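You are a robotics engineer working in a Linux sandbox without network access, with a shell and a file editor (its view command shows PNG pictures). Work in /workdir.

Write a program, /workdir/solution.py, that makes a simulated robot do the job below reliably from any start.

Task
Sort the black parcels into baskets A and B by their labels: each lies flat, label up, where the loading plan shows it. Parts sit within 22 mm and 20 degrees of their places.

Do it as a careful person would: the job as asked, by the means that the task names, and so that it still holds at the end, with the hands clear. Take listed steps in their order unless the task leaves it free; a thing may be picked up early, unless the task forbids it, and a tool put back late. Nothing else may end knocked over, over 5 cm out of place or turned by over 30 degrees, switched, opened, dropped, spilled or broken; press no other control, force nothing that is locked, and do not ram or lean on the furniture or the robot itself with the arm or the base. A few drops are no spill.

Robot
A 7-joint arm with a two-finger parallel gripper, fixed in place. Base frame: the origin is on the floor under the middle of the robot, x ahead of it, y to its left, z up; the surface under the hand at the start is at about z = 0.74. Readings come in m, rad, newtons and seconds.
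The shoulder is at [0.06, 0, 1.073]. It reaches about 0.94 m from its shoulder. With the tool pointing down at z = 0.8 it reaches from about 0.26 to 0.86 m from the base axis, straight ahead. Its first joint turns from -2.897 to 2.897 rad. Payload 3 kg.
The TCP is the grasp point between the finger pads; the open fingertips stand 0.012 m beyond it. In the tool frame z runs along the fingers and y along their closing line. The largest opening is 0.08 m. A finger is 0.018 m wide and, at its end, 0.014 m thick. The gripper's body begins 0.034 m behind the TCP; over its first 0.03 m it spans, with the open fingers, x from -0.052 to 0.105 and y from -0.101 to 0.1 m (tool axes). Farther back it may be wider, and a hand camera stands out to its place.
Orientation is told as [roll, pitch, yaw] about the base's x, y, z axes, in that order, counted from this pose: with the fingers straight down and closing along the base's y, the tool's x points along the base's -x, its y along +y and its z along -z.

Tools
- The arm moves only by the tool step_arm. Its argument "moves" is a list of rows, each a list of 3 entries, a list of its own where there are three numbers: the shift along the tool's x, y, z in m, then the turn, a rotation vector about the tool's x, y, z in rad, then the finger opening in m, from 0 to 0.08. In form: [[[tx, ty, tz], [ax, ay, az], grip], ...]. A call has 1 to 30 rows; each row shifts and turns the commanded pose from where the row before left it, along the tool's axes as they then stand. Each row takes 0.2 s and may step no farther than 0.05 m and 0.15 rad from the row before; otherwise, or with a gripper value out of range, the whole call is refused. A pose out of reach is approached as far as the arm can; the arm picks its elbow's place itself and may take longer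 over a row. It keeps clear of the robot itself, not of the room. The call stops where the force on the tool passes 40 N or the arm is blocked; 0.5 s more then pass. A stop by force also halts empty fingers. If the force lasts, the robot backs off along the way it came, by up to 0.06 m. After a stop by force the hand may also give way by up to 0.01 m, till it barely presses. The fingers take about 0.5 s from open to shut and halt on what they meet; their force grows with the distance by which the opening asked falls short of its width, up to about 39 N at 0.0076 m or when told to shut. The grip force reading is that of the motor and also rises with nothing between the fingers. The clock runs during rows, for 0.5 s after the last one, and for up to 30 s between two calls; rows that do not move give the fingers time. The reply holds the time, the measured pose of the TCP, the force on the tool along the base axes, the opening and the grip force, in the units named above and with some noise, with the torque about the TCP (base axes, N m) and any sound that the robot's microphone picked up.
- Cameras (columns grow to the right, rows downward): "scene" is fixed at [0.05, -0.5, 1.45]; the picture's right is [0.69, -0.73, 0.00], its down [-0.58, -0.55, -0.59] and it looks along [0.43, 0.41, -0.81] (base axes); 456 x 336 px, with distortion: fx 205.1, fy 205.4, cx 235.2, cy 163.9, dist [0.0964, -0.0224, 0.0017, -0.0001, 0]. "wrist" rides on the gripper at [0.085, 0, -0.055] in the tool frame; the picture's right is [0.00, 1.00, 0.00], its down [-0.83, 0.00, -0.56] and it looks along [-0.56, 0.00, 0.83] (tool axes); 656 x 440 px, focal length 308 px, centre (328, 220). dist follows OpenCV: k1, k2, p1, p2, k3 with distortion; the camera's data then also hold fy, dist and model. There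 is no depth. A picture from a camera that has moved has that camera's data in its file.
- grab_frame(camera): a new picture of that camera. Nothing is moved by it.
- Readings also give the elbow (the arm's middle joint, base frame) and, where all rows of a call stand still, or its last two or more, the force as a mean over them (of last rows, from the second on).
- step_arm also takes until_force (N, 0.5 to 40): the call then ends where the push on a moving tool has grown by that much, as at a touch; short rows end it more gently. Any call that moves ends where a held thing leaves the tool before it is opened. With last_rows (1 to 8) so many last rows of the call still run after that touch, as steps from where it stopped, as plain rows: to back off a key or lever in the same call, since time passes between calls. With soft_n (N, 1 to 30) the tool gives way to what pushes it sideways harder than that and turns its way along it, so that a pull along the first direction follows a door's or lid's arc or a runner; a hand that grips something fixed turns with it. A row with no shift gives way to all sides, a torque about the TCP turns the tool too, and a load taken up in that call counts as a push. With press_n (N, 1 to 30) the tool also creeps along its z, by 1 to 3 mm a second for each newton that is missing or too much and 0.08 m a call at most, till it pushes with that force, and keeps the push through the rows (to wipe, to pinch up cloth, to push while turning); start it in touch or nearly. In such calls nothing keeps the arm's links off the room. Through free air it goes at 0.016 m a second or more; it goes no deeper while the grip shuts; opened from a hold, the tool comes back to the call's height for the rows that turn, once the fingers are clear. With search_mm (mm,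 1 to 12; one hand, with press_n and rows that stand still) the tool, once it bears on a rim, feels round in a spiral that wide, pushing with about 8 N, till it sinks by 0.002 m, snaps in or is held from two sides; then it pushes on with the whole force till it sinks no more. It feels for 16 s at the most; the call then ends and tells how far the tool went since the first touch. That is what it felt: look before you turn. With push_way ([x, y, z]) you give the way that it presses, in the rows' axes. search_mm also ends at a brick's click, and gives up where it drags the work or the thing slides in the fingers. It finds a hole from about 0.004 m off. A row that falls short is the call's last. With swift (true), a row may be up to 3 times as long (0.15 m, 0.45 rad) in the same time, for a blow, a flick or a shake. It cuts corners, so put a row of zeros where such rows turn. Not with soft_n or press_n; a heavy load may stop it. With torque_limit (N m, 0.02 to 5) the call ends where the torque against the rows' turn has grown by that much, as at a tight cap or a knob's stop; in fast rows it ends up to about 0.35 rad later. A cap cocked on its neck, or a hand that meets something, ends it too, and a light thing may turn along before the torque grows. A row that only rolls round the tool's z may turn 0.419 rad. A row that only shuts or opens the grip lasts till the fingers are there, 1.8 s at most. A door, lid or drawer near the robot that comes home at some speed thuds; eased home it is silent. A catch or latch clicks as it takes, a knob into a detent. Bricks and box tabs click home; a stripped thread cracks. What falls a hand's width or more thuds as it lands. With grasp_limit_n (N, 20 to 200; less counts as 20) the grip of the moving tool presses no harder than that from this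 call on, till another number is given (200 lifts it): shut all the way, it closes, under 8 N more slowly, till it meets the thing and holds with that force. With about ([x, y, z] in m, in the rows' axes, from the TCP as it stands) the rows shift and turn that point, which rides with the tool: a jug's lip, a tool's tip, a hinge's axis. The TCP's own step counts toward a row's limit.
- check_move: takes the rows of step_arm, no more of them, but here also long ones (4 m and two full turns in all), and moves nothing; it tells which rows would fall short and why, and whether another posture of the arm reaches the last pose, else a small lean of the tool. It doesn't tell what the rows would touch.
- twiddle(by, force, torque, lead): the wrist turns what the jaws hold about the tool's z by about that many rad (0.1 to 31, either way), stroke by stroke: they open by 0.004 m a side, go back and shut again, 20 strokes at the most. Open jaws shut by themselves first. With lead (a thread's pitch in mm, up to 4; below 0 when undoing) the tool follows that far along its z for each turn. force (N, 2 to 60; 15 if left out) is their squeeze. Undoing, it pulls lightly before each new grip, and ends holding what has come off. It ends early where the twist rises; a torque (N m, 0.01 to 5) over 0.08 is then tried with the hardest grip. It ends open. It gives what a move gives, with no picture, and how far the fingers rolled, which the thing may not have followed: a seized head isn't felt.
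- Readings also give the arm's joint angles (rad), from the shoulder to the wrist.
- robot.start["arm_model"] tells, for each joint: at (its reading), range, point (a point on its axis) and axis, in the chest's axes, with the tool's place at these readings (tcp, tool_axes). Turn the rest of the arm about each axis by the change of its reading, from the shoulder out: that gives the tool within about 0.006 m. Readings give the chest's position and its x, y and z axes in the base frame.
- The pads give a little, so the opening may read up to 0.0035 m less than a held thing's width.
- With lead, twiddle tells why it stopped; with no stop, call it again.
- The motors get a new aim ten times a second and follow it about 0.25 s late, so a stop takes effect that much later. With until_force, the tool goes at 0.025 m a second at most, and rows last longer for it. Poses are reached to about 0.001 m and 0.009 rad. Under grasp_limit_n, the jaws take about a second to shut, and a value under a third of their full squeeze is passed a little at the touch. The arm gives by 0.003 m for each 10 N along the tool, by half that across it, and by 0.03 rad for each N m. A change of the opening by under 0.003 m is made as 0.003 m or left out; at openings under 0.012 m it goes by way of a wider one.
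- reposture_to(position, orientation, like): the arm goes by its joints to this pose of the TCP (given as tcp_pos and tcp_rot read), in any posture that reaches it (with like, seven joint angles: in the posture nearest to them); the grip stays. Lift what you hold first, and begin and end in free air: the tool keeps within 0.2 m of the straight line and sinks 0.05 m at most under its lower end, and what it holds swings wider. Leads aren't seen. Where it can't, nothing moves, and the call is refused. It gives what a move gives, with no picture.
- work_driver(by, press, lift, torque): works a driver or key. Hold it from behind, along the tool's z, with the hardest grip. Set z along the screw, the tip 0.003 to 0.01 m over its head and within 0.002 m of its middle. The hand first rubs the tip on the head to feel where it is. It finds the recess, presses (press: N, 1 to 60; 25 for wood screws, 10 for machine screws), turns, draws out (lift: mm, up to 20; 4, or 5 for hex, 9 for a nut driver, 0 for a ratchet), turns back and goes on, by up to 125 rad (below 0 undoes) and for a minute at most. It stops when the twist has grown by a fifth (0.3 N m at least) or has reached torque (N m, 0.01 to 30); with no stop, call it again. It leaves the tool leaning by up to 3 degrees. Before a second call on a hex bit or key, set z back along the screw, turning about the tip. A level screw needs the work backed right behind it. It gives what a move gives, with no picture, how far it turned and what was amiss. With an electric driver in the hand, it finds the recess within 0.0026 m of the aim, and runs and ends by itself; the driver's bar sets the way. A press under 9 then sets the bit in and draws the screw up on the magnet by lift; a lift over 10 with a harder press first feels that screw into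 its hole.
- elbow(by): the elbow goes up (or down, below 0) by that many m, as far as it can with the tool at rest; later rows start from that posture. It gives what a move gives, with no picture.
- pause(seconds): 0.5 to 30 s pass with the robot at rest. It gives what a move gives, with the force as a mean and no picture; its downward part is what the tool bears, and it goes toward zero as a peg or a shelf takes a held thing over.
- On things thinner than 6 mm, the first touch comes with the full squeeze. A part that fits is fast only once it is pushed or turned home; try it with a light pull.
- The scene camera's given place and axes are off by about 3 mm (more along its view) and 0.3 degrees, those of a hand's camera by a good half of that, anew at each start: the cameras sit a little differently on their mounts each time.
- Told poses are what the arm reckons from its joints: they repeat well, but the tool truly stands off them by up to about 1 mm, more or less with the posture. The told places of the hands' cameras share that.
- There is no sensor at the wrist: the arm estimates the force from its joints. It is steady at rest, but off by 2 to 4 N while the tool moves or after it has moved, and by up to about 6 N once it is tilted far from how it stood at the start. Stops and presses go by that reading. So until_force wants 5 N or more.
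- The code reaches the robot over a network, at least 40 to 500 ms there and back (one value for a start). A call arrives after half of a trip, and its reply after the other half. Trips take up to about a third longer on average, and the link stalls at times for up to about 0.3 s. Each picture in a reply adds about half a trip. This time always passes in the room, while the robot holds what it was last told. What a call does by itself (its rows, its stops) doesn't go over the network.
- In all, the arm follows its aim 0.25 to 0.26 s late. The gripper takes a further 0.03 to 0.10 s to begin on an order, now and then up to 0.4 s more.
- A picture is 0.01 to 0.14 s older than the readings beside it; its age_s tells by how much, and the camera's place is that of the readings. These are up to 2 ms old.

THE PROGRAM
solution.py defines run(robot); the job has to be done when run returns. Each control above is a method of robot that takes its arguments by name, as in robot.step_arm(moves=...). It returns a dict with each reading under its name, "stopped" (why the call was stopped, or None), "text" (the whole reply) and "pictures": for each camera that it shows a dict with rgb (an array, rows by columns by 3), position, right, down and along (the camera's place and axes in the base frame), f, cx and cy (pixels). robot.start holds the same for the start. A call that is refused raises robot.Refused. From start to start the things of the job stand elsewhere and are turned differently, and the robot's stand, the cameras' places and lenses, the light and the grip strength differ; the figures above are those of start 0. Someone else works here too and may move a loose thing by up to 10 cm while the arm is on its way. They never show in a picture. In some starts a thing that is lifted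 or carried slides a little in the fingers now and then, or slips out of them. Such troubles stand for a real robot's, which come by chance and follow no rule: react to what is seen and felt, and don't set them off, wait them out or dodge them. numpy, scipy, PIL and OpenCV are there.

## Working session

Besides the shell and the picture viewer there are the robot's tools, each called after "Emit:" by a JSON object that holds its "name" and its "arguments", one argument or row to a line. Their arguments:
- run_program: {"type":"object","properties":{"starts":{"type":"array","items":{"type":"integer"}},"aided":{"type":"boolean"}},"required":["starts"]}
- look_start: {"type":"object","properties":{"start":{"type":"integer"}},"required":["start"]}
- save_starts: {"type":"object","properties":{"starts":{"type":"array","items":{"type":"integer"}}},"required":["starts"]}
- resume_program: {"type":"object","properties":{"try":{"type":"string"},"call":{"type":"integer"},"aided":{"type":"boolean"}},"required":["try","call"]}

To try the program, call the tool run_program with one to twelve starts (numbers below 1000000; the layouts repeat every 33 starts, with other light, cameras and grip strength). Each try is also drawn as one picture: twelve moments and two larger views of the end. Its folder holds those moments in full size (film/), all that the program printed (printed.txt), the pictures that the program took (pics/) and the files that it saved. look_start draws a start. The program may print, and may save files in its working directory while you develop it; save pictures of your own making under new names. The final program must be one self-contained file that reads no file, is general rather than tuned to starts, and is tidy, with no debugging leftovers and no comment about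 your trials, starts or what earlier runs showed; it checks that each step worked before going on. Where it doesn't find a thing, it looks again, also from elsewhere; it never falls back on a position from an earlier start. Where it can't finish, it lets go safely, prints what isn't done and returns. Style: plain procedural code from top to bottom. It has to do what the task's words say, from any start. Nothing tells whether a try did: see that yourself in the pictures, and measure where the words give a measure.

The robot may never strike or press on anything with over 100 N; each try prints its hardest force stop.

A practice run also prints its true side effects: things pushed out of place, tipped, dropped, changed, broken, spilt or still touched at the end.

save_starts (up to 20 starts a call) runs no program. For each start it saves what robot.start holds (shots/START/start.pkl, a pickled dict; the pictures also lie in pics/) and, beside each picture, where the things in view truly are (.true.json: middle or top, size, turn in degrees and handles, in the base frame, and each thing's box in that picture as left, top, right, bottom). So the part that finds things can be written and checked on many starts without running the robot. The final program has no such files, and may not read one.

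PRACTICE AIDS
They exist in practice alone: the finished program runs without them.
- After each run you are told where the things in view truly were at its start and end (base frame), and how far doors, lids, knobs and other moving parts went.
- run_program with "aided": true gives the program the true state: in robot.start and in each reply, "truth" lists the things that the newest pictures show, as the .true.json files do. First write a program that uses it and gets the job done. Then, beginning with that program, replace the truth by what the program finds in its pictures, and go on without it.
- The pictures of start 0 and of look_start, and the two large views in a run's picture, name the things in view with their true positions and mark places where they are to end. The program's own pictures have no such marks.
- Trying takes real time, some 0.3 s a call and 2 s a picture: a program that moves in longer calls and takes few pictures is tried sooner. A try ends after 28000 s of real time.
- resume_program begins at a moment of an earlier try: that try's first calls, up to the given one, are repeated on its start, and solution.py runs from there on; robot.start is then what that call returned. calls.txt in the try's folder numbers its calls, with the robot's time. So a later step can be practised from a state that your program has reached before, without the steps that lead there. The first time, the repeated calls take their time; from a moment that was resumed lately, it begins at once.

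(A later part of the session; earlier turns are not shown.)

View /workdir/runs/003_start2/pics/000_scene.png

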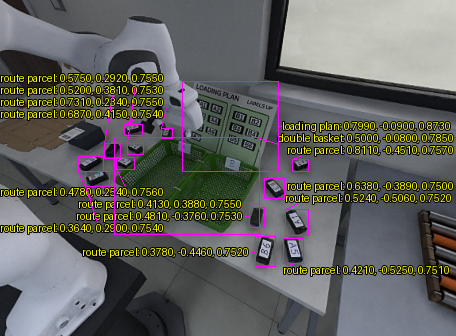

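```bash
cd /workdir; ls -R runs
```

```text
runs:
001_start0
003_start2

runs/001_start0:
pics

runs/001_start0/pics:
000_scene.json
000_scene.png
000_wrist.json
000_wrist.png

runs/003_start2:
pics

runs/003_start2/pics:
000_scene.json
000_scene.png
000_wrist.json
000_wrist.png
```

```bash
cd /workdir; cat > solution.py <<'EOF'
import numpy as np, pickle
from scipy.spatial.transform import Rotation as Rot
R0=np.diag([-1.,1,-1])
def pose(r): return np.array(r['tcp_pos']), Rot.from_euler('xyz',r['tcp_rot']).as_matrix()@R0
def run(robot):
    st={'p':pose(robot.start)[0],'R':pose(robot.start)[1]}
    def go(p,R,g=0.08):
        p=np.array(p,float)
        rv=Rot.from_matrix(st['R'].T@R).as_rotvec(); d=p-st['p']
        n=int(max(1,np.ceil(np.linalg.norm(d)/0.04),np.ceil(np.linalg.norm(rv)/0.13)))
        rows=[];Rc=st['R']
        for i in range(n):
            rows.append([list(Rc.T@d/n),list(rv/n),g]); Rc=Rc@Rot.from_rotvec(rv/n).as_matrix()
        r=robot.step_arm(moves=rows); st['p'],st['R']=p,R
        print(r['text']); print(list(r.keys()), list(r['pictures']))
        return r
    def ori(yaw,tilt=0): return Rot.from_euler('z',yaw,degrees=True).as_matrix()@Rot.from_euler('y',tilt,degrees=True).as_matrix()@R0
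    print(robot.start.get('truth'))
    go([0.55,-0.08,1.05],ori(0,0))
    print(robot.grab_frame(camera='wrist')['text'])
    go([0.55,-0.08,1.05],ori(0,34))
    robot.grab_frame(camera='wrist')
    go([0.62,-0.08,1.03],ori(0,-20))
    robot.grab_frame(camera='wrist')
    go([0.42,-0.40,0.95],ori(0,34))
    robot.grab_frame(camera='wrist')
    go([0.38,-0.446,0.84],ori(0,0))
    robot.grab_frame(camera='wrist');robot.grab_frame(camera='scene')
    print(robot.check_move(moves=[[[-0.5,0,0],[0,0,0],0.08]]))
    go([0.4,-0.3,1.1],ori(0,0))
EOF
```

```text
(no output)
```

Emit:
{"name": "run_program", "arguments": {
  "starts": [2],
  "aided": true
}}

```text
start 2: the program ran to its end; ended at 14 s after 13 calls; force stops 0; side effects: none; picture: runs/004_start2/film.png
truly, at the start (base frame, m): route parcel middle [0.524, -0.506, 0.752], turned 45.0 degrees; route parcel middle [0.478, 0.254, 0.756], turned -93.0 degrees; route parcel middle [0.481, -0.376, 0.753], turned 8.0 degrees; route parcel middle [0.687, 0.415, 0.754], turned -33.0 degrees; route parcel middle [0.421, -0.525, 0.751], turned -151.0 degrees; route parcel middle [0.731, 0.234, 0.755], turned 27.0 degrees; route parcel middle [0.811, -0.451, 0.757], turned 140.0 degrees; route parcel middle [0.413, 0.388, 0.755], turned 172.0 degrees; route parcel middle [0.364, 0.29, 0.754], turned -26.0 degrees; route parcel middle [0.638, -0.389, 0.75], turned -125.0 degrees; route parcel middle [0.52, 0.381, 0.753], turned 24.0 degrees; route parcel middle [0.575, 0.292, 0.755], turned 86.0 degrees; route parcel middle [0.378, -0.446, 0.752], turned 7.0 degrees; double basket middle [0.5, -0.08, 0.785], turned -90.0 degrees; loading plan middle [0.799, -0.09, 0.873], turned -95.0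 degrees
truly, at the end (base frame, m): route parcel middle [0.524, -0.506, 0.752], turned 45.0 degrees; route parcel middle [0.478, 0.254, 0.756], turned -93.0 degrees; route parcel middle [0.481, -0.376, 0.753], turned 8.0 degrees; route parcel middle [0.687, 0.415, 0.754], turned -33.0 degrees; route parcel middle [0.421, -0.525, 0.751], turned -151.0 degrees; route parcel middle [0.731, 0.234, 0.755], turned 27.0 degrees; route parcel middle [0.811, -0.451, 0.757], turned 140.0 degrees; route parcel middle [0.413, 0.388, 0.755], turned 172.0 degrees; route parcel middle [0.364, 0.29, 0.754], turned -26.0 degrees; route parcel middle [0.638, -0.389, 0.75], turned -125.0 degrees; route parcel middle [0.52, 0.381, 0.753], turned 24.0 degrees; route parcel middle [0.575, 0.292, 0.755], turned 86.0 degrees; route parcel middle [0.378, -0.446, 0.752], turned 7.0 degrees; double basket middle [0.5, -0.08, 0.785], turned -90.0 degrees
short by 0.148 m and 0.0 rad; no clear posture reaches the last pose from here)', 'truth': [{'name': 'route parcel', 'centre': [0.524, -0.506, 0.752], 'size': [0.084, 0.042, 0.023], 'yaw': 45.0, 'tilt': 0, 'foot_top_z': [0.74, 0.763]}, {'name': 'route parcel', 'centre': [0.478, 0.254, 0.756], 'size': [0.076, 0.044, 0.032], 'yaw': -93.0, 'tilt': 0, 'foot_top_z': [0.74, 0.772]}, {'name': 'route parcel', 'centre': [0.481, -0.376, 0.753], 'size': [0.066, 0.038, 0.025], 'yaw': 8.0, 'tilt': 180, 'foot_top_z': [0.74, 0.765]}, {'name': 'route parcel', 'centre': [0.421, -0.525, 0.751], 'size': [0.072, 0.045, 0.021], 'yaw': -151.0, 'tilt': 0, 'foot_top_z': [0.74, 0.761]}, {'name': 'route parcel', 'centre': [0.811, -0.451, 0.757], 'size': [0.068, 0.042, 0.034], 'yaw': 140.0, 'tilt': 0, 'foot_top_z': [0.74, 0.774]}, {'name': 'route parcel', 'centre': [0.413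, 0.388, 0.755], 'size': [0.082, 0.044, 0.03], 'yaw': 172.0, 'tilt': 0, 'foot_top_z': [0.74, 0.77]}, {'name': 'route parcel', 'centre': [0.364, 0.29, 0.754], 'size': [0.07, 0.04, 0.027], 'yaw': -26.0, 'tilt': 0, 'foot_top_z': [0.74, 0.767]}, {'name': 'route parcel', 'centre': [0.638, -0.389, 0.75], 'size': [0.086, 0.045, 0.021], 'yaw': -125.0, 'tilt': 0, 'foot_top_z': [0.74, 0.761]}, {'name': 'route parcel', 'centre': [0.52, 0.381, 0.753], 'size': [0.074, 0.037, 0.026], 'yaw': 24.0, 'tilt': 180, 'foot_top_z': [0.74, 0.766]}, {'name': 'route parcel', 'centre': [0.575, 0.292, 0.755], 'size': [0.066, 0.041, 0.031], 'yaw': 86.0, 'tilt': 0, 'foot_top_z': [0.74, 0.771]}, {'name': 'route parcel', 'centre': [0.378, -0.446, 0.752], 'size': [0.08, 0.043, 0.024], 'yaw': 7.0, 'tilt': 0, 'foot_top_z': [0.74, 0.764]}, {'name': 'double basket', 'centre': [0.5, -0.08, 0.785], 'size': [0.485, 0.308, 0.089], 'yaw': -90.0, 'tilt': 0, 'foot_top_z': [0.74, 0.829]}], 'pictures': {}}
t: 13.7
tcp_pos: [0.4001, -0.3002, 1.099]
tcp_rot: [0.004, 0.0, 0.002]
contact_force: [-0.7, 1.1, -0.2]
wrist_torque: [0.0, -0.04, 0.06]
opening: 0.08
grasp_force: 0.1
joint angles: [-0.569, -0.305, -0.143, 2.325, -0.045, 1.124, -0.688]
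elbow: [0.0391, -0.001, 1.3991]
joints allow a turn about the tool's z of: [2.793, -3.665]
chest position: [-0.0001, -0.0001, 1.0729]
chest axes: [[1.0, 0.0, 0.0], [0.0, 1.0, 0.0], [0.0, 0.0, 1.0]]
['stopped', 'text', 't', 'tcp_pos', 'tcp_rot', 'contact_force', 'wrist_torque', 'opening', 'grasp_force', 'joint angles', 'elbow', "joints allow a turn about the tool's z of", 'chest position', 'chest axes', 'truth', 'pictures'] []
```

View /workdir/runs/004_start2/film.png

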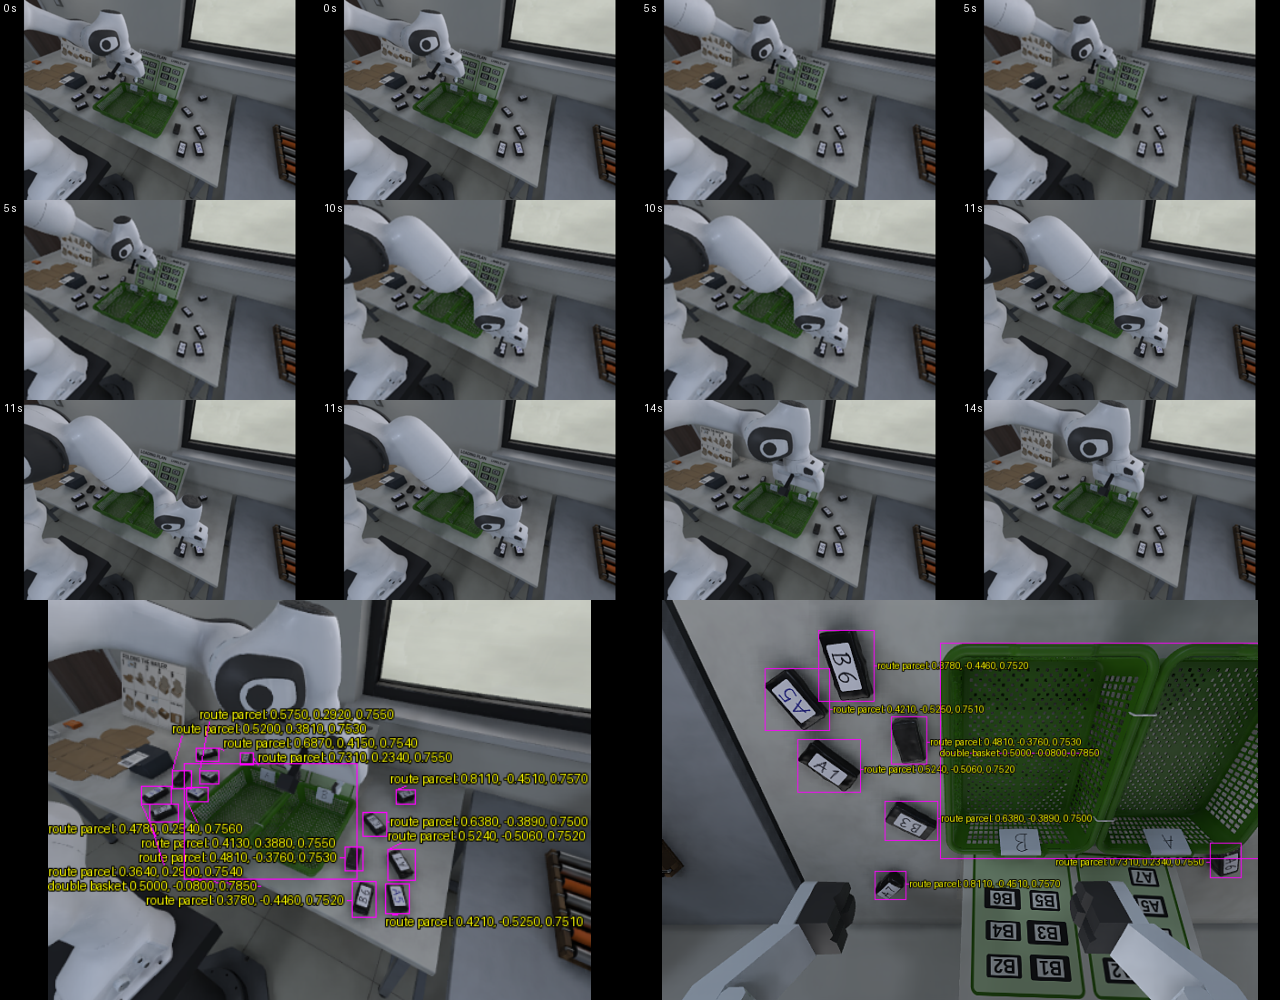

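```bash
cd /workdir; ls -R runs/004_start2; cat runs/004_start2/calls.txt; grep -v truth runs/004_start2/printed.txt | cut -c1-300 | head -40; grep -o "'text': .\{0,400\}" runs/004_start2/printed.txt; python3 -c "
import cv2,numpy as np,glob
f=sorted(glob.glob('runs/004_start2/pics/*wrist.png'));print(f)
ims=[cv2.imread(x) for x in f][-5:]+[cv2.resize(cv2.imread(sorted(glob.glob('runs/004_start2/pics/*scene.png'))[-1]),(656,440))]
cv2.imwrite('v/a.png',np.vstack([np.hstack(ims[:3]),np.hstack(ims[3:])]))"
```

```text
runs/004_start2:
calls.txt
film
film.png
pics
printed.txt
solution.py

runs/004_start2/film:
00_0s.png
01_0s.png
02_5s.png
03_5s.png
04_5s.png
05_10s.png
06_10s.png
07_11s.png
08_11s.png
09_11s.png
10_14s.png
11_14s.png

runs/004_start2/pics:
000_scene.json
000_scene.png
000_wrist.json
000_wrist.png
002_wrist.json
002_wrist.png
004_wrist.json
004_wrist.png
007_wrist.json
007_wrist.png
009_wrist.json
009_wrist.png
012_wrist.json
012_wrist.png
013_scene.json
013_scene.png
1 1.1 s step_arm
2 1.2 s grab_frame
3 2.8 s step_arm
4 2.9 s grab_frame
5 5.1 s step_arm
6 5.2 s grab_frame
7 8.6 s step_arm
8 8.7 s grab_frame
9 10.4 s step_arm
10 10.5 s grab_frame
11 10.6 s grab_frame
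12 10.7 s check_move
13 13.7 s step_arm
[{'name': 'route parcel', 'centre': [0.524, -0.506, 0.752], 'size': [0.084, 0.042, 0.023], 'yaw': 45.0, 'tilt': 0, 'foot_top_z': [0.74, 0.763]}, {'name': 'route parcel', 'centre': [0.478, 0.254, 0.756], 'size': [0.076, 0.044, 0.032], 'yaw': -93.0, 'tilt': 0, 'foot_top_z': [0.74, 0.772]}, {'name': 'r
t: 1.1
tcp_pos: [0.5501, -0.0794, 1.0498]
tcp_rot: [0.0, 0.004, 0.0]
contact_force: [-0.2, 0.7, 0.3]
wrist_torque: [-0.19, -0.08, -0.09]
opening: 0.08
grasp_force: 0.1
joint angles: [-0.155, -0.126, -0.003, 2.272, -0.002, 0.998, -0.161]
elbow: [0.1019, -0.0071, 1.3969]
joints allow a turn about the tool's z of: [2.269, -3.491]
chest position: [-0.0001, -0.0001, 1.0729]
chest axes: [[1.0, 0.0, 0.0], [0.0, 1.0, 0.0], [0.0, 0.0, 1.0]]
taken
t: 2.8
tcp_pos: [0.5493, -0.0793, 1.0506]
tcp_rot: [0.0, 0.588, 0.004]
contact_force: [0.2, 2.1, 0.1]
wrist_torque: [0.04, 0.09, 0.13]
opening: 0.08
grasp_force: 0.0
joint angles: [-0.136, 0.236, 0.009, 1.778, -0.075, 1.712, -0.119]
elbow: [0.2119, -0.02, 1.3609]
joints allow a turn about the tool's z of: [2.269, -3.491]
chest position: [-0.0001, 0.0, 1.0729]
chest axes: [[1.0, 0.0, 0.0], [0.0, 1.0, -0.0001], [0.0, 0.0001, 1.0]]
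t: 5.1
tcp_pos: [0.6199, -0.0799, 1.0296]
tcp_rot: [0.002, -0.349, 0.0]
contact_force: [-0.6, 0.8, -0.4]
wrist_torque: [-0.06, -0.09, -0.02]
opening: 0.08
grasp_force: 0.1
joint angles: [-0.147, -0.03, 0.002, 2.335, 0.108, 0.492, -0.232]
elbow: [0.132, -0.0111, 1.391]
joints allow a turn about the tool's z of: [2.269, -3.316]
chest position: [0.0, -0.0001, 1.0729]
chest axes: [[1.0, 0.0, -0.0001], [0.0, 1.0, 0.0], [0.0001, 0.0, 1.0]]
t: 8.6
tcp_pos: [0.4207, -0.3998, 0.9491]
'text': 'would fall short: row 1 (row 1: the arm is stretched; short by 0.148 m and 0.0 rad; no clear posture reaches the last pose from here)', 'would fall short': 'row 1 (row 1: the arm is stretched; short by 0.148 m and 0.0 rad; no clear posture reaches the last pose from here)', 'truth': [{'name': 'route parcel', 'centre': [0.524, -0.506, 0.752], 'size': [0.084, 0.042, 0.023], 'yaw': 45.0, 'tilt': 0, 
['runs/004_start2/pics/000_wrist.png', 'runs/004_start2/pics/002_wrist.png', 'runs/004_start2/pics/004_wrist.png', 'runs/004_start2/pics/007_wrist.png', 'runs/004_start2/pics/009_wrist.png', 'runs/004_start2/pics/012_wrist.png']
```

View /workdir/v/a.png

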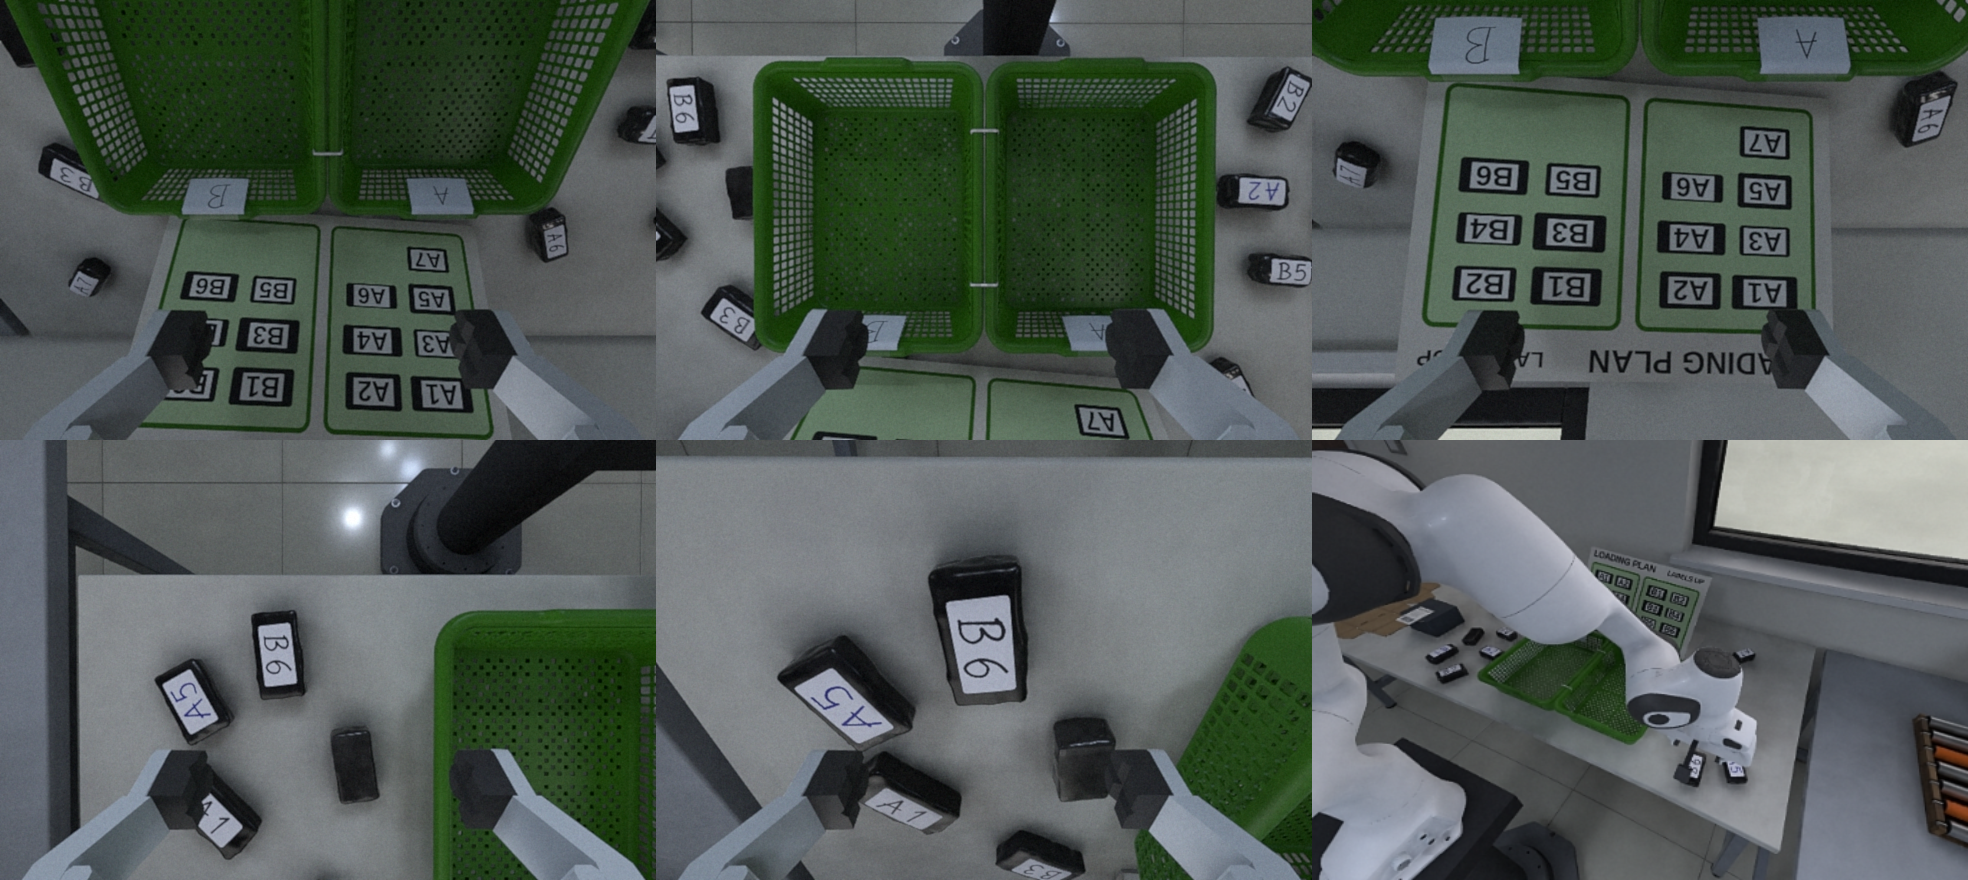

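```bash
cd /workdir; cat > util.py <<'EOF'
import json,cv2,numpy as np
def load(path):
    c=json.load(open(path.replace('.png','.json')))
    for k in ('position','right','down','along'): c[k]=np.array(c[k],float)
    c['rgb']=cv2.imread(path)[:,:,::-1].copy()
    return c
def proj(c,P):
    d=np.asarray(P,float)-c['position']
    x=d@c['right']/(d@c['along']);y=d@c['down']/(d@c['along'])
    if 'dist' in c:
        k1,k2,p1,p2,k3=c['dist'];r=x*x+y*y;s=1+k1*r+k2*r*r+k3*r**3
        x,y=x*s+2*p1*x*y+p2*(r+2*x*x),y*s+p1*(r+2*y*y)+2*p2*x*y
    return np.stack([c['cx']+c['f']*x,c['cy']+c.get('fy',c['f'])*y],-1)
def ray(c,uv):
    uv=np.asarray(uv,float)
    return ((uv[...,0:1]-c['cx'])/c['f'])*c['right']+((uv[...,1:2]-c['cy'])/c['f'])*c['down']+c['along']
def rect(c,o,ex,ey,w,h,res):
    X,Y=np.meshgrid((np.arange(int(w/res))+.5)*res-w/2,(np.arange(int(h/res))+.5)*res-h/2)
    uv=proj(c,np.array(o)+X[...,None]*np.array(ex)+Y[...,None]*np.array(ey)).astype(np.float32)-0.5
    return cv2.remap(c['rgb'],uv[...,0],uv[...,1],cv2.INTER_CUBIC)
EOF
python3 -c "
from util import *
a=load('runs/004_start2/pics/002_wrist.png');b=load('runs/004_start2/pics/007_wrist.png');c0=load('runs/004_start2/pics/000_wrist.png')
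def cents(c):
    g=c['rgb'].astype(float)
    m=((g.max(2)<45)).astype(np.uint8)
    cs,_=cv2.findContours(m,cv2.RETR_EXTERNAL,cv2.CHAIN_APPROX_NONE)
    out=[]
    for k in cs:
        M=cv2.moments(k)
        if 700<M['m00']<3500 and M['m00']/cv2.contourArea(cv2.convexHull(k))>.9: out.append((M['m10']/M['m00']+.5,M['m01']/M['m00']+.5))
    return np.array(out)
print(cents(a).round(1));print(cents(b).round(1))
A=cents(a);B=cents(b);P=[]
for u in A:
  for v in B:
    r,s=ray(a,u),ray(b,v)
    t,res,_,_=np.linalg.lstsq(np.c_[r,-s],b['position']-a['position'],rcond=None)
    p=a['position']+t[0]*r
    if res[0]**.5<.002 and .7<p[0]<.9: print(u.round(),v.round(),p.round(4),res**.5);P.append(p)
"

```

```text
[[373.5 391.8]
 [262.1 387. ]
 [372.3 341. ]
 [268.1 335.8]
 [273.6 290.4]
 [210.  286.8]
 [427.8 259.7]
 [547.1 234.2]
 [645.6  30.4]
 [ 13.4  38. ]]
[[ 29.5 403.3]
 [378.1 290.6]
 [254.4 286.6]
 [172.3 283.9]
 [452.5 241.4]
 [379.3 238.1]
 [257.7 232.8]
 [452.5 191.4]
 [261.1 180.6]
 [181.9 176.2]
 [452.6 143. ]]
[374. 392.] [378. 291.] [ 0.8169 -0.0286  0.9267] [4.12199386e-05]
[262. 387.] [254. 287.] [ 0.8033 -0.1509  0.9284] [0.00043333]
[372. 341.] [379. 238.] [ 0.7905 -0.0267  0.8808] [0.00013082]
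[268. 336.] [258. 233.] [ 0.7767 -0.1487  0.8835] [0.00055122]
[274. 290.] [261. 181.] [ 0.7455 -0.1452  0.8425] [0.00038066]
[210. 287.] [182. 176.] [ 0.7392 -0.2207  0.8428] [0.00045756]
[428. 260.] [453. 143.] [0.7429 0.0551 0.7899] [0.00016302]
```

```bash
cd /workdir; python3 -c "
from util import *
P=np.array([[0.8169,-0.0286,0.9267],[0.8033,-0.1509,0.9284],[0.7905,-0.0267,0.8808],[0.7767,-0.1487,0.8835],[0.7455,-0.1452,0.8425],[0.7392,-0.2207,0.8428],[0.7429,0.0551,0.7899]])
m=P.mean(0);n=np.linalg.svd(P-m)[2][2];n*=np.sign(n[2]);print(n,np.degrees(np.arccos(n[2])),(P-m)@n)
ex=np.cross([0,0,1],n);ex/=np.linalg.norm(ex);ey=np.cross(ex,n);print(ex,ey)
b=load('runs/004_start2/pics/007_wrist.png')
o=m+ex*((np.array([0.799,-0.09,0.873])-m)@ex)
im=rect(b,o,ex,ey,.48,.38,.0005)
c=load('runs/004_start2/pics/004_wrist.png')
i2=rect(c,[.5,-.08,.744],[0,-1,0],[-1,0,0],.6,.38,.0005)
cv2.imwrite('v/a.png',np.clip(np.hstack([im,i2])[:,:,::-1]*1.6,0,255))
"

```

```text
[-0.83644573  0.11412204  0.53603611] 57.58579508095988 [ 0.00138811 -0.00028209 -0.00091695 -0.00184959  0.00266947 -0.00051633
 -0.00049263]
[-0.13518445 -0.99082045  0.        ] [-0.53111554  0.07246375 -0.84419506][ WARN:0@0.230] global loadsave.cpp:1063 imwrite_ Unsupported depth image for selected encoder is fallbacked to CV_8U.
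```

View /workdir/v/a.png

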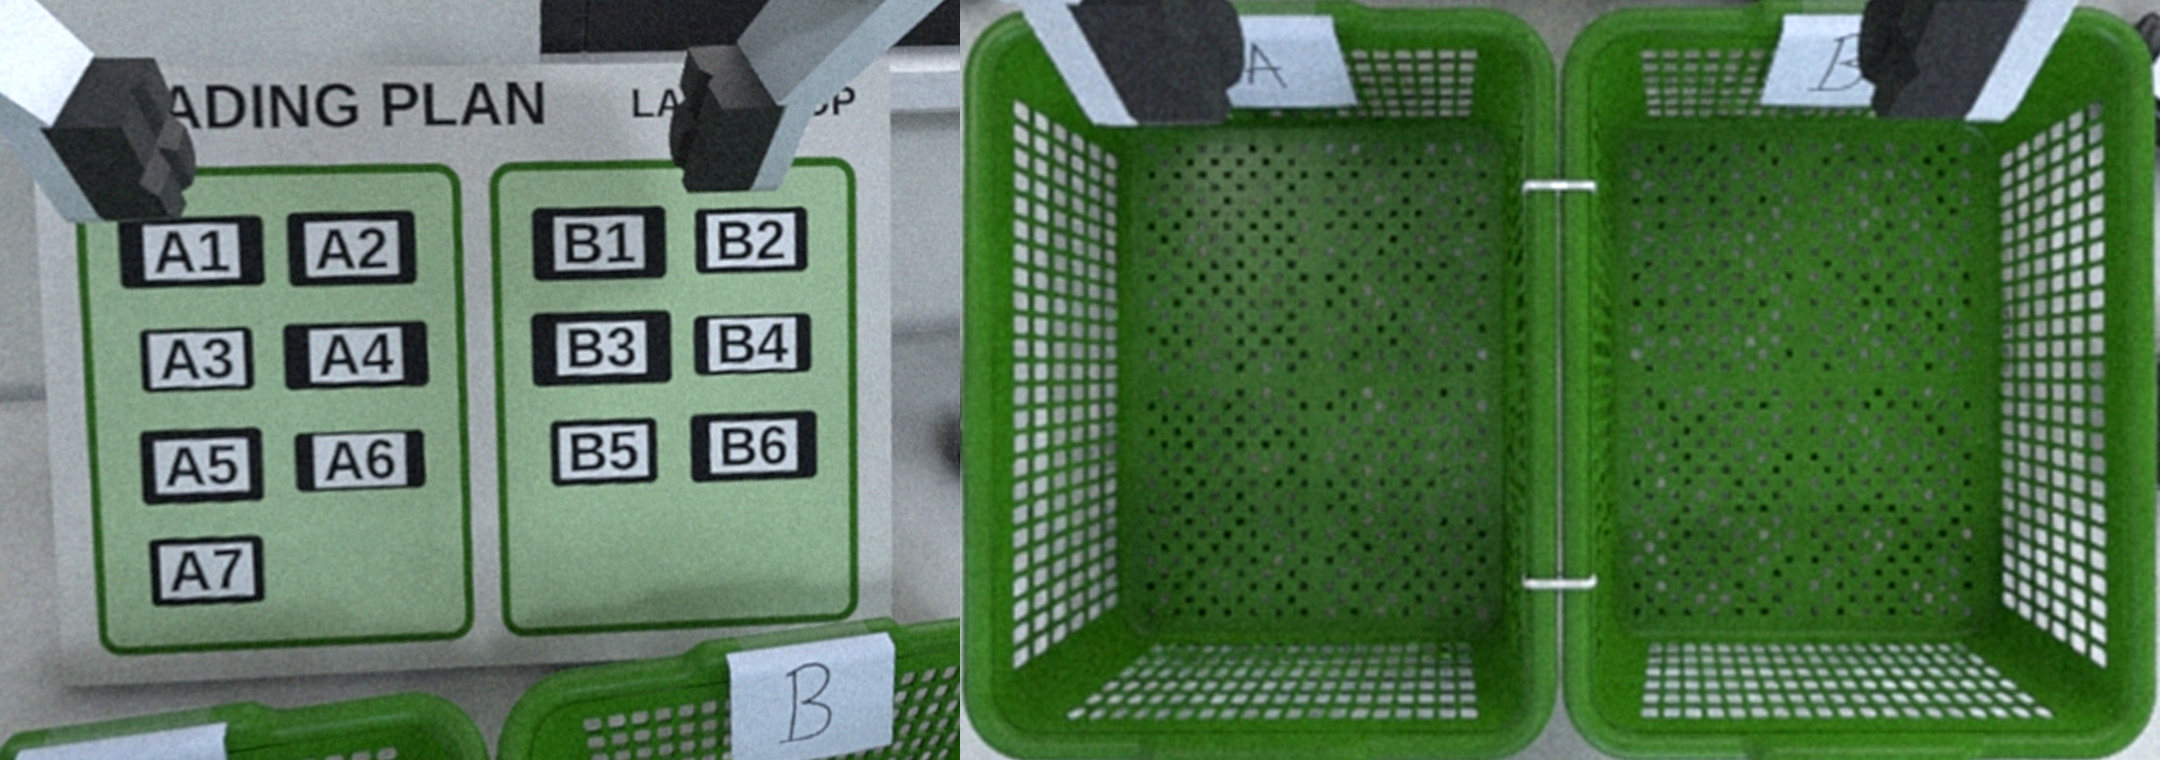

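```bash
cd /workdir; cat > exp_base.py <<'EOF'
import numpy as np, pickle, time
from scipy.spatial.transform import Rotation as Rot
R0=np.diag([-1.,1,-1])
S={}
def pose(r): return np.array(r['tcp_pos']), Rot.from_euler('xyz',r['tcp_rot']).as_matrix()@R0
def ori(yaw,tilt=0,roll=0): return Rot.from_euler('ZYX',[yaw,tilt,roll],degrees=True).as_matrix()@R0
def go(p=None,R=None,g=None,step=0.04,say=None,**kw):
    p0,Rc=pose(S['r'])
    p=p0 if p is None else np.array(p,float); R=Rc if R is None else R
    g=S['g'] if g is None else g; S['g']=g
    rv=Rot.from_matrix(Rc.T@R).as_rotvec(); d=p-p0
    n=int(max(1,np.ceil(np.linalg.norm(d)/step),np.ceil(np.linalg.norm(rv)/0.13)))
    rows=[]
    for i in range(n):
        rows.append([list(Rc.T@d/n),list(rv/n),g]); Rc=Rc@Rot.from_rotvec(rv/n).as_matrix()
    r=S['robot'].step_arm(moves=rows,**kw); S['r']=r
    if say or r['stopped']: print(say,r['t'],'aim',p.round(4),r['tcp_pos'],r['tcp_rot'],'F',r['contact_force'],r['opening'],r['grasp_force'],r['stopped'],r['joint angles'])
    return r
def grip(g,**kw):
    S['g']=g
    r=S['robot'].step_arm(moves=[[[0,0,0],[0,0,0],g]],**kw); S['r']=r
    print('grip',g,r['t'],r['opening'],r['grasp_force'],r['contact_force'],r['stopped'])
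def snap(c='wrist'):
    r=S['robot'].grab_frame(camera=c); S['r']=r if 'tcp_pos' in r else dict(S['r'],truth=r.get('truth')); return r
def tr(size):
    for t in S['r'].get('truth') or []:
        if sorted(t['size'])==sorted(size): return t['centre'],t['yaw'],t['tilt']
def init(robot): S.update(robot=robot,r=robot.start,g=0.08)
EOF
cat exp_base.py > solution.py; cat >> solution.py <<'EOF'
def run(robot):
    init(robot)
    A3=[0.066,0.038,0.025];B6=[0.08,0.043,0.024];A1=[0.084,0.042,0.023];BK=[0.485,0.308,0.089]
    for yaw in (0,45,90,135):
        go([0.30,-0.33,1.12],ori(yaw-45)); snap('scene')
    go([0.32,-0.30,1.15],ori(40,-40)); snap('scene')
    go([0.32,-0.30,1.15],ori(-40,0,40)); snap('scene')
    go([0.481,-0.385,0.9],ori(90),g=0.0); r=snap(); print(r.keys())
    go([0.481,-0.385,0.79],ori(90),say='above')
    go([0.481,-0.385,0.76],ori(90),say='touch',until_force=6,step=0.004)
    print(tr(A3)); snap()
    p,R=pose(S['r'])
    go(p+[0,-0.04,0],R,say='drag',step=0.005,press_n=6)
    print(tr(A3),tr(BK));
    p,R=pose(S['r'])
    go(p,ori(120),say='twist',press_n=6)
    print(tr(A3),tr(BK));
    go(p+[0,0,0.1],ori(90),say='up'); snap(); print(tr(A3))
    # B6 into basket B, right column
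    go([0.378,-0.446,0.86],ori(7),g=0.065); snap()
    go([0.378,-0.446,0.757],ori(7),say='down',until_force=8)
    grip(0.0,grasp_limit_n=20); snap()
    go([0.378,-0.446,0.90],ori(7),say='lift'); snap()
    go([0.52,-0.2495,0.90],ori(-90),say='carry'); snap()
    go([0.52,-0.2495,0.83],ori(-90),say='carry')
    go([0.52,-0.2495,0.75],ori(-90),say='set',until_force=6,step=0.004); print(tr(B6),tr(BK))
    grip(0.052); print(tr(B6)); snap('scene')
    go([0.52,-0.2495,0.80],ori(-90),say='up'); snap()
    grip(0.0)
    go([0.478,-0.2495,0.80],ori(-90),say='behind')
    go([0.478,-0.2495,0.76],ori(-90),say='down',until_force=6);snap()
    go([0.52,-0.2495,0.76],ori(-90),say='push',step=0.006); print(tr(B6),tr(BK));snap()
    for g in (0.02,0.03,0.04,0.05,0.06,0.07): grip(g); print(tr(B6),tr(BK))
    snap()
    grip(0.02)
    go([0.56,-0.2495,0.76],ori(-90),say='probe +v',until_force=5,step=0.003); print(tr(B6),tr(BK))
    go([0.5,-0.2495,0.76],ori(-90),say='back');print(tr(B6),tr(BK))
    go([0.5,-0.2495,0.9],ori(-90),say='up'); snap(); print(tr(B6),tr(BK))
EOF
```

```text
(no output)
```

Emit:
{"name": "run_program", "arguments": {
  "starts": [2],
  "aided": true
}}

```text
start 2: the program ran to its end; ended at 73 s after 54 calls; force stops 1, the hardest at 40 N; side effects: none; picture: runs/005_start2/film.png
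truly, at the start (base frame, m): route parcel middle [0.524, -0.506, 0.752], turned 45.0 degrees; route parcel middle [0.478, 0.254, 0.756], turned -93.0 degrees; route parcel middle [0.481, -0.376, 0.753], turned 8.0 degrees; route parcel middle [0.687, 0.415, 0.754], turned -33.0 degrees; route parcel middle [0.421, -0.525, 0.751], turned -151.0 degrees; route parcel middle [0.731, 0.234, 0.755], turned 27.0 degrees; route parcel middle [0.811, -0.451, 0.757], turned 140.0 degrees; route parcel middle [0.413, 0.388, 0.755], turned 172.0 degrees; route parcel middle [0.364, 0.29, 0.754], turned -26.0 degrees; route parcel middle [0.638, -0.389, 0.75], turned -125.0 degrees; route parcel middle [0.52, 0.381, 0.753], turned 24.0 degrees; route parcel middle [0.575, 0.292, 0.755], turned 86.0 degrees; route parcel middle [0.378, -0.446, 0.752], turned 7.0 degrees; double basket middle [0.5, -0.08, 0.785], turned -90.0 degrees; loading plan middle [0.799, -0.09, 0.873], turned -95.0 degrees
truly, at the end (base frame, m): route parcel middle [0.524, -0.506, 0.752], turned 45.0 degrees; route parcel middle [0.478, 0.254, 0.756], turned -93.0 degrees; route parcel middle [0.552, -0.388, 0.753], turned 7.0 degrees; route parcel middle [0.687, 0.415, 0.754], turned -33.0 degrees; route parcel middle [0.421, -0.525, 0.751], turned -151.0 degrees; route parcel middle [0.731, 0.234, 0.755], turned 27.0 degrees; route parcel middle [0.811, -0.451, 0.757], turned 140.0 degrees; route parcel middle [0.413, 0.388, 0.755], turned 172.0 degrees; route parcel middle [0.364, 0.29, 0.754], turned -26.0 degrees; route parcel middle [0.638, -0.389, 0.75], turned -125.0 degrees; route parcel middle [0.52, 0.381, 0.753], turned 24.0 degrees; route parcel middle [0.575, 0.292, 0.755], turned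 86.0 degrees; route parcel middle [0.615, -0.249, 0.755], turned -93.0 degrees; double basket middle [0.513, -0.083, 0.785], turned -87.0 degrees; loading plan middle [0.799, -0.09, 0.873], turned -95.0 degrees
s far along as the tool got [0.319, 0.738, -0.726, 2.197, 0.969, 0.572, 0.421]
([0.521, -0.249, 0.755], -90.0, 0) ([0.5, -0.08, 0.785], -90.0, 0)
grip 0.052 50.1 0.0525 0.1 [-0.6, 1.0, 0.6] None
([0.52, -0.25, 0.755], -90.0, 0)
up 51.1 aim [ 0.52   -0.2495  0.8   ] [0.5206, -0.249, 0.8001] [0.005, 0.003, -1.571] F [0.3, 1.0, 0.5] 0.0525 0.0 None [0.384, 0.646, -0.813, 2.239, 0.878, 0.613, 0.475]
grip 0.0 53.4 0.0 19.8 [0.3, 0.4, 0.4] None
behind 54.4 aim [ 0.478  -0.2495  0.8   ] [0.4783, -0.2502, 0.8004] [0.002, -0.005, -1.569] F [0.6, 1.7, 0.7] 0.0 19.4 None [0.4, 0.576, -0.833, 2.363, 0.887, 0.541, 0.415]
down 56.6 aim [ 0.478  -0.2495  0.76  ] [0.4773, -0.2489, 0.7594] [-0.005, 0.002, -1.569] F [-1.1, 2.1, 1.2] 0.0 19.7 None [0.298, 0.667, -0.709, 2.318, 0.993, 0.503, 0.34]
push 58.9 aim [ 0.52   -0.2495  0.76  ] [0.5203, -0.2498, 0.7604] [0.005, -0.001, -1.569] F [-1.4, 1.0, -0.8] 0.0 19.6 None [0.309, 0.731, -0.716, 2.201, 0.972, 0.56, 0.414]
([0.556, -0.25, 0.755], -90.0, 0) ([0.5, -0.08, 0.785], -90.0, 0)
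grip 0.02 60.0 0.02 0.0 [-1.5, 1.1, -0.8] None
([0.576, -0.25, 0.755], -88.0, 0) ([0.5, -0.08, 0.785], -90.0, 0)
grip 0.03 60.9 0.0299 0.0 [-1.4, 1.0, -0.7] None
([0.576, -0.25, 0.755], -88.0, 0) ([0.5, -0.08, 0.785], -90.0, 0)
grip 0.04 61.7 0.04 0.1 [-1.4, 1.1, -0.8] None
([0.577, -0.25, 0.755], -89.0, 0) ([0.5, -0.08, 0.785], -90.0, 0)
grip 0.05 62.5 0.0499 0.1 [-1.4, 1.1, -0.7] None
([0.595, -0.251, 0.755], -96.0, 0) ([0.5, -0.08, 0.785], -90.0, 0)
grip 0.06 63.5 0.06 0.0 [-1.3, 1.0, -0.8] None
([0.595, -0.251, 0.755], -96.0, 0) ([0.5, -0.08, 0.785], -90.0, 0)
grip 0.07 64.4 0.0699 0.0 [-1.4, 1.1, -0.8] None
([0.595, -0.251, 0.755], -96.0, 0) ([0.5, -0.08, 0.785], -90.0, 0)
grip 0.02 66.5 0.0212 0.1 [-1.4, 1.0, -0.7] None
probe +v 69.9 aim [ 0.56   -0.2495  0.76  ] [0.5601, -0.2502, 0.7608] [0.0, -0.005, -1.569] F [-0.5, 1.4, -0.6] 0.0212 0.1 None [0.302, 0.794, -0.714, 2.08, 0.925, 0.62, 0.503]
([0.615, -0.249, 0.755], -93.0, 0) ([0.513, -0.083, 0.785], -87.0, 0)
back 71.0 aim [ 0.5    -0.2495  0.76  ] [0.4993, -0.2488, 0.7596] [-0.002, 0.004, -1.569] F [0.5, 1.0, 0.6] 0.0212 0.0 None [0.316, 0.705, -0.724, 2.257, 0.99, 0.543, 0.375]
([0.615, -0.249, 0.755], -93.0, 0) ([0.513, -0.083, 0.785], -87.0, 0)
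up 72.4 aim [ 0.5    -0.2495  0.9   ] [0.4995, -0.2496, 0.9007] [-0.002, 0.002, -1.576] F [-0.5, 1.9, 0.3] 0.0212 0.1 None [0.679, 0.403, -1.175, 2.346, 0.581, 0.721, 0.651]
([0.615, -0.249, 0.755], -93.0, 0) ([0.513, -0.083, 0.785], -87.0, 0)
```

```bash
cd /workdir; cut -c1-330 runs/005_start2/printed.txt | head -24; cat > sheet.py <<'EOF'
import cv2,numpy as np,sys,glob
def sheet(files,out,cols=3,w=656,gain=1.3):
    ims=[]
    for f in files:
        im=cv2.imread(f); im=cv2.resize(im,(w,int(w*440/656)),interpolation=cv2.INTER_CUBIC if w>im.shape[1] else cv2.INTER_AREA)
        im=np.clip(im*gain,0,255).astype(np.uint8)
        cv2.putText(im,f.split('/')[-1][:-4],(4,16),0,.55,(0,255,255),1); ims.append(im)
    while len(ims)%cols: ims.append(ims[0]*0)
    cv2.imwrite(out,np.vstack([np.hstack(ims[i:i+cols]) for i in range(0,len(ims),cols)]))
if __name__=='__main__':
    sheet(sys.argv[4:],sys.argv[1],int(sys.argv[2]),int(sys.argv[3]))
EOF
python3 sheet.py v/a.png 3 660 $(ls runs/005_start2/pics/*scene.png | sed -n 2,7p);python3 sheet.py v/b.png 4 480 $(ls runs/005_start2/pics/*wrist.png | sed -n 2,13p)
```

```text
dict_keys(['stopped', 'text', 'taken', 'truth', 'pictures'])
above 21.4 aim [ 0.481 -0.385  0.79 ] [0.4812, -0.3849, 0.7906] [-0.003, 0.002, 1.564] F [-0.2, 1.1, 0.2] 0.0 17.2 None [-0.314, 0.592, -0.4, 2.108, 0.454, 0.52, -2.613]
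touch 23.6 aim [ 0.481 -0.385  0.76 ] [0.4812, -0.3843, 0.7596] [-0.002, 0.002, 1.573] F [-0.2, 0.3, -0.6] 0.0 17.2 None [-0.354, 0.66, -0.349, 2.086, 0.482, 0.471, -2.642]
([0.552, -0.388, 0.753], 7.0, 180)
drag 25.7 aim [ 0.4812 -0.4243  0.7596] [0.4817, -0.4125, 0.7516] [0.002, -0.002, 1.571] F [-1.1, 1.6, -0.2] 0.0 0.1 stopped in row 8: the force on the tool passed its limit at 40 N (the readings are from after the stop); the commanded pose is now the measured one [-0.408, 0.717, -0.34, 2.0, 0.473, 0.503, -2.663]
([0.552, -0.388, 0.753], 7.0, 180) ([0.5, -0.08, 0.785], -90.0, 0)
twist 27.3 aim [ 0.4817 -0.4125  0.7516] [0.4826, -0.4127, 0.7514] [0.0, -0.002, 2.098] F [-2.6, 4.4, 7.4] 0.0 0.2 None [-0.524, 0.695, -0.23, 2.007, 0.325, 0.476, -3.089]
([0.552, -0.388, 0.753], 7.0, 180) ([0.5, -0.08, 0.785], -90.0, 0)
up 28.9 aim [ 0.4817 -0.4125  0.8516] [0.4804, -0.4117, 0.8488] [-0.002, 0.002, 1.571] F [0.0, 0.6, -0.8] 0.0 0.1 None [-0.368, 0.489, -0.407, 2.07, 0.318, 0.639, -2.559]
([0.552, -0.388, 0.753], 7.0, 180)
down 36.9 aim [ 0.378 -0.446  0.757] [0.3772, -0.4458, 0.7567] [0.003, 0.005, 0.127] F [-0.4, 2.0, -0.4] 0.065 0.0 None [-0.351, 0.693, -0.539, 2.136, 0.737, 0.506, -1.581]
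grip 0.0 38.5 0.0426 18.0 [-0.3, 2.2, -0.6] None
lift 40.0 aim [ 0.378 -0.446  0.9  ] [0.3767, -0.4452, 0.9002] [-0.002, 0.0, 0.117] F [-0.2, 1.2, -1.1] 0.0426 18.3 None [-0.115, 0.37, -0.838, 2.217, 0.422, 0.714, -1.361]
carry 43.4 aim [ 0.52   -0.2495  0.9   ] [0.5208, -0.2497, 0.8997] [0.004, 0.0, -1.562] F [-0.5, 1.0, -1.1] 0.0426 18.4 None [0.63, 0.452, -1.121, 2.281, 0.62, 0.749, 0.635]
carry 44.5 aim [ 0.52   -0.2495  0.83  ] [0.5194, -0.2495, 0.8303] [-0.002, 0.0, -1.581] F [-1.0, 0.4, -0.2] 0.0426 17.9 None [0.456, 0.586, -0.902, 2.264, 0.798, 0.651, 0.539]
set 49.1 aim [ 0.52   -0.2495  0.75  ] [0.5201, -0.2489, 0.7599] [-0.004, 0.0, -1.571] F [-0.3, 0.6, 1.5] 0.0426 18.6 stopped in row 20: the force on the tool changed by as much as was asked; the commanded pose now lies on the row's line, as far along as the tool got [0.319, 0.738, -0.726, 2.197, 0.969, 0.572, 0.421]
([0.521, -0.249, 0.755], -90.0, 0) ([0.5, -0.08, 0.785], -90.0, 0)
grip 0.052 50.1 0.0525 0.1 [-0.6, 1.0, 0.6] None
([0.52, -0.25, 0.755], -90.0, 0)
up 51.1 aim [ 0.52   -0.2495  0.8   ] [0.5206, -0.249, 0.8001] [0.005, 0.003, -1.571] F [0.3, 1.0, 0.5] 0.0525 0.0 None [0.384, 0.646, -0.813, 2.239, 0.878, 0.613, 0.475]
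grip 0.0 53.4 0.0 19.8 [0.3, 0.4, 0.4] None
behind 54.4 aim [ 0.478  -0.2495  0.8   ] [0.4783, -0.2502, 0.8004] [0.002, -0.005, -1.569] F [0.6, 1.7, 0.7] 0.0 19.4 None [0.4, 0.576, -0.833, 2.363, 0.887, 0.541, 0.415]
down 56.6 aim [ 0.478  -0.2495  0.76  ] [0.4773, -0.2489, 0.7594] [-0.005, 0.002, -1.569] F [-1.1, 2.1, 1.2] 0.0 19.7 None [0.298, 0.667, -0.709, 2.318, 0.993, 0.503, 0.34]
push 58.9 aim [ 0.52   -0.2495  0.76  ] [0.5203, -0.2498, 0.7604] [0.005, -0.001, -1.569] F [-1.4, 1.0, -0.8] 0.0 19.6 None [0.309, 0.731, -0.716, 2.201, 0.972, 0.56, 0.414]
```

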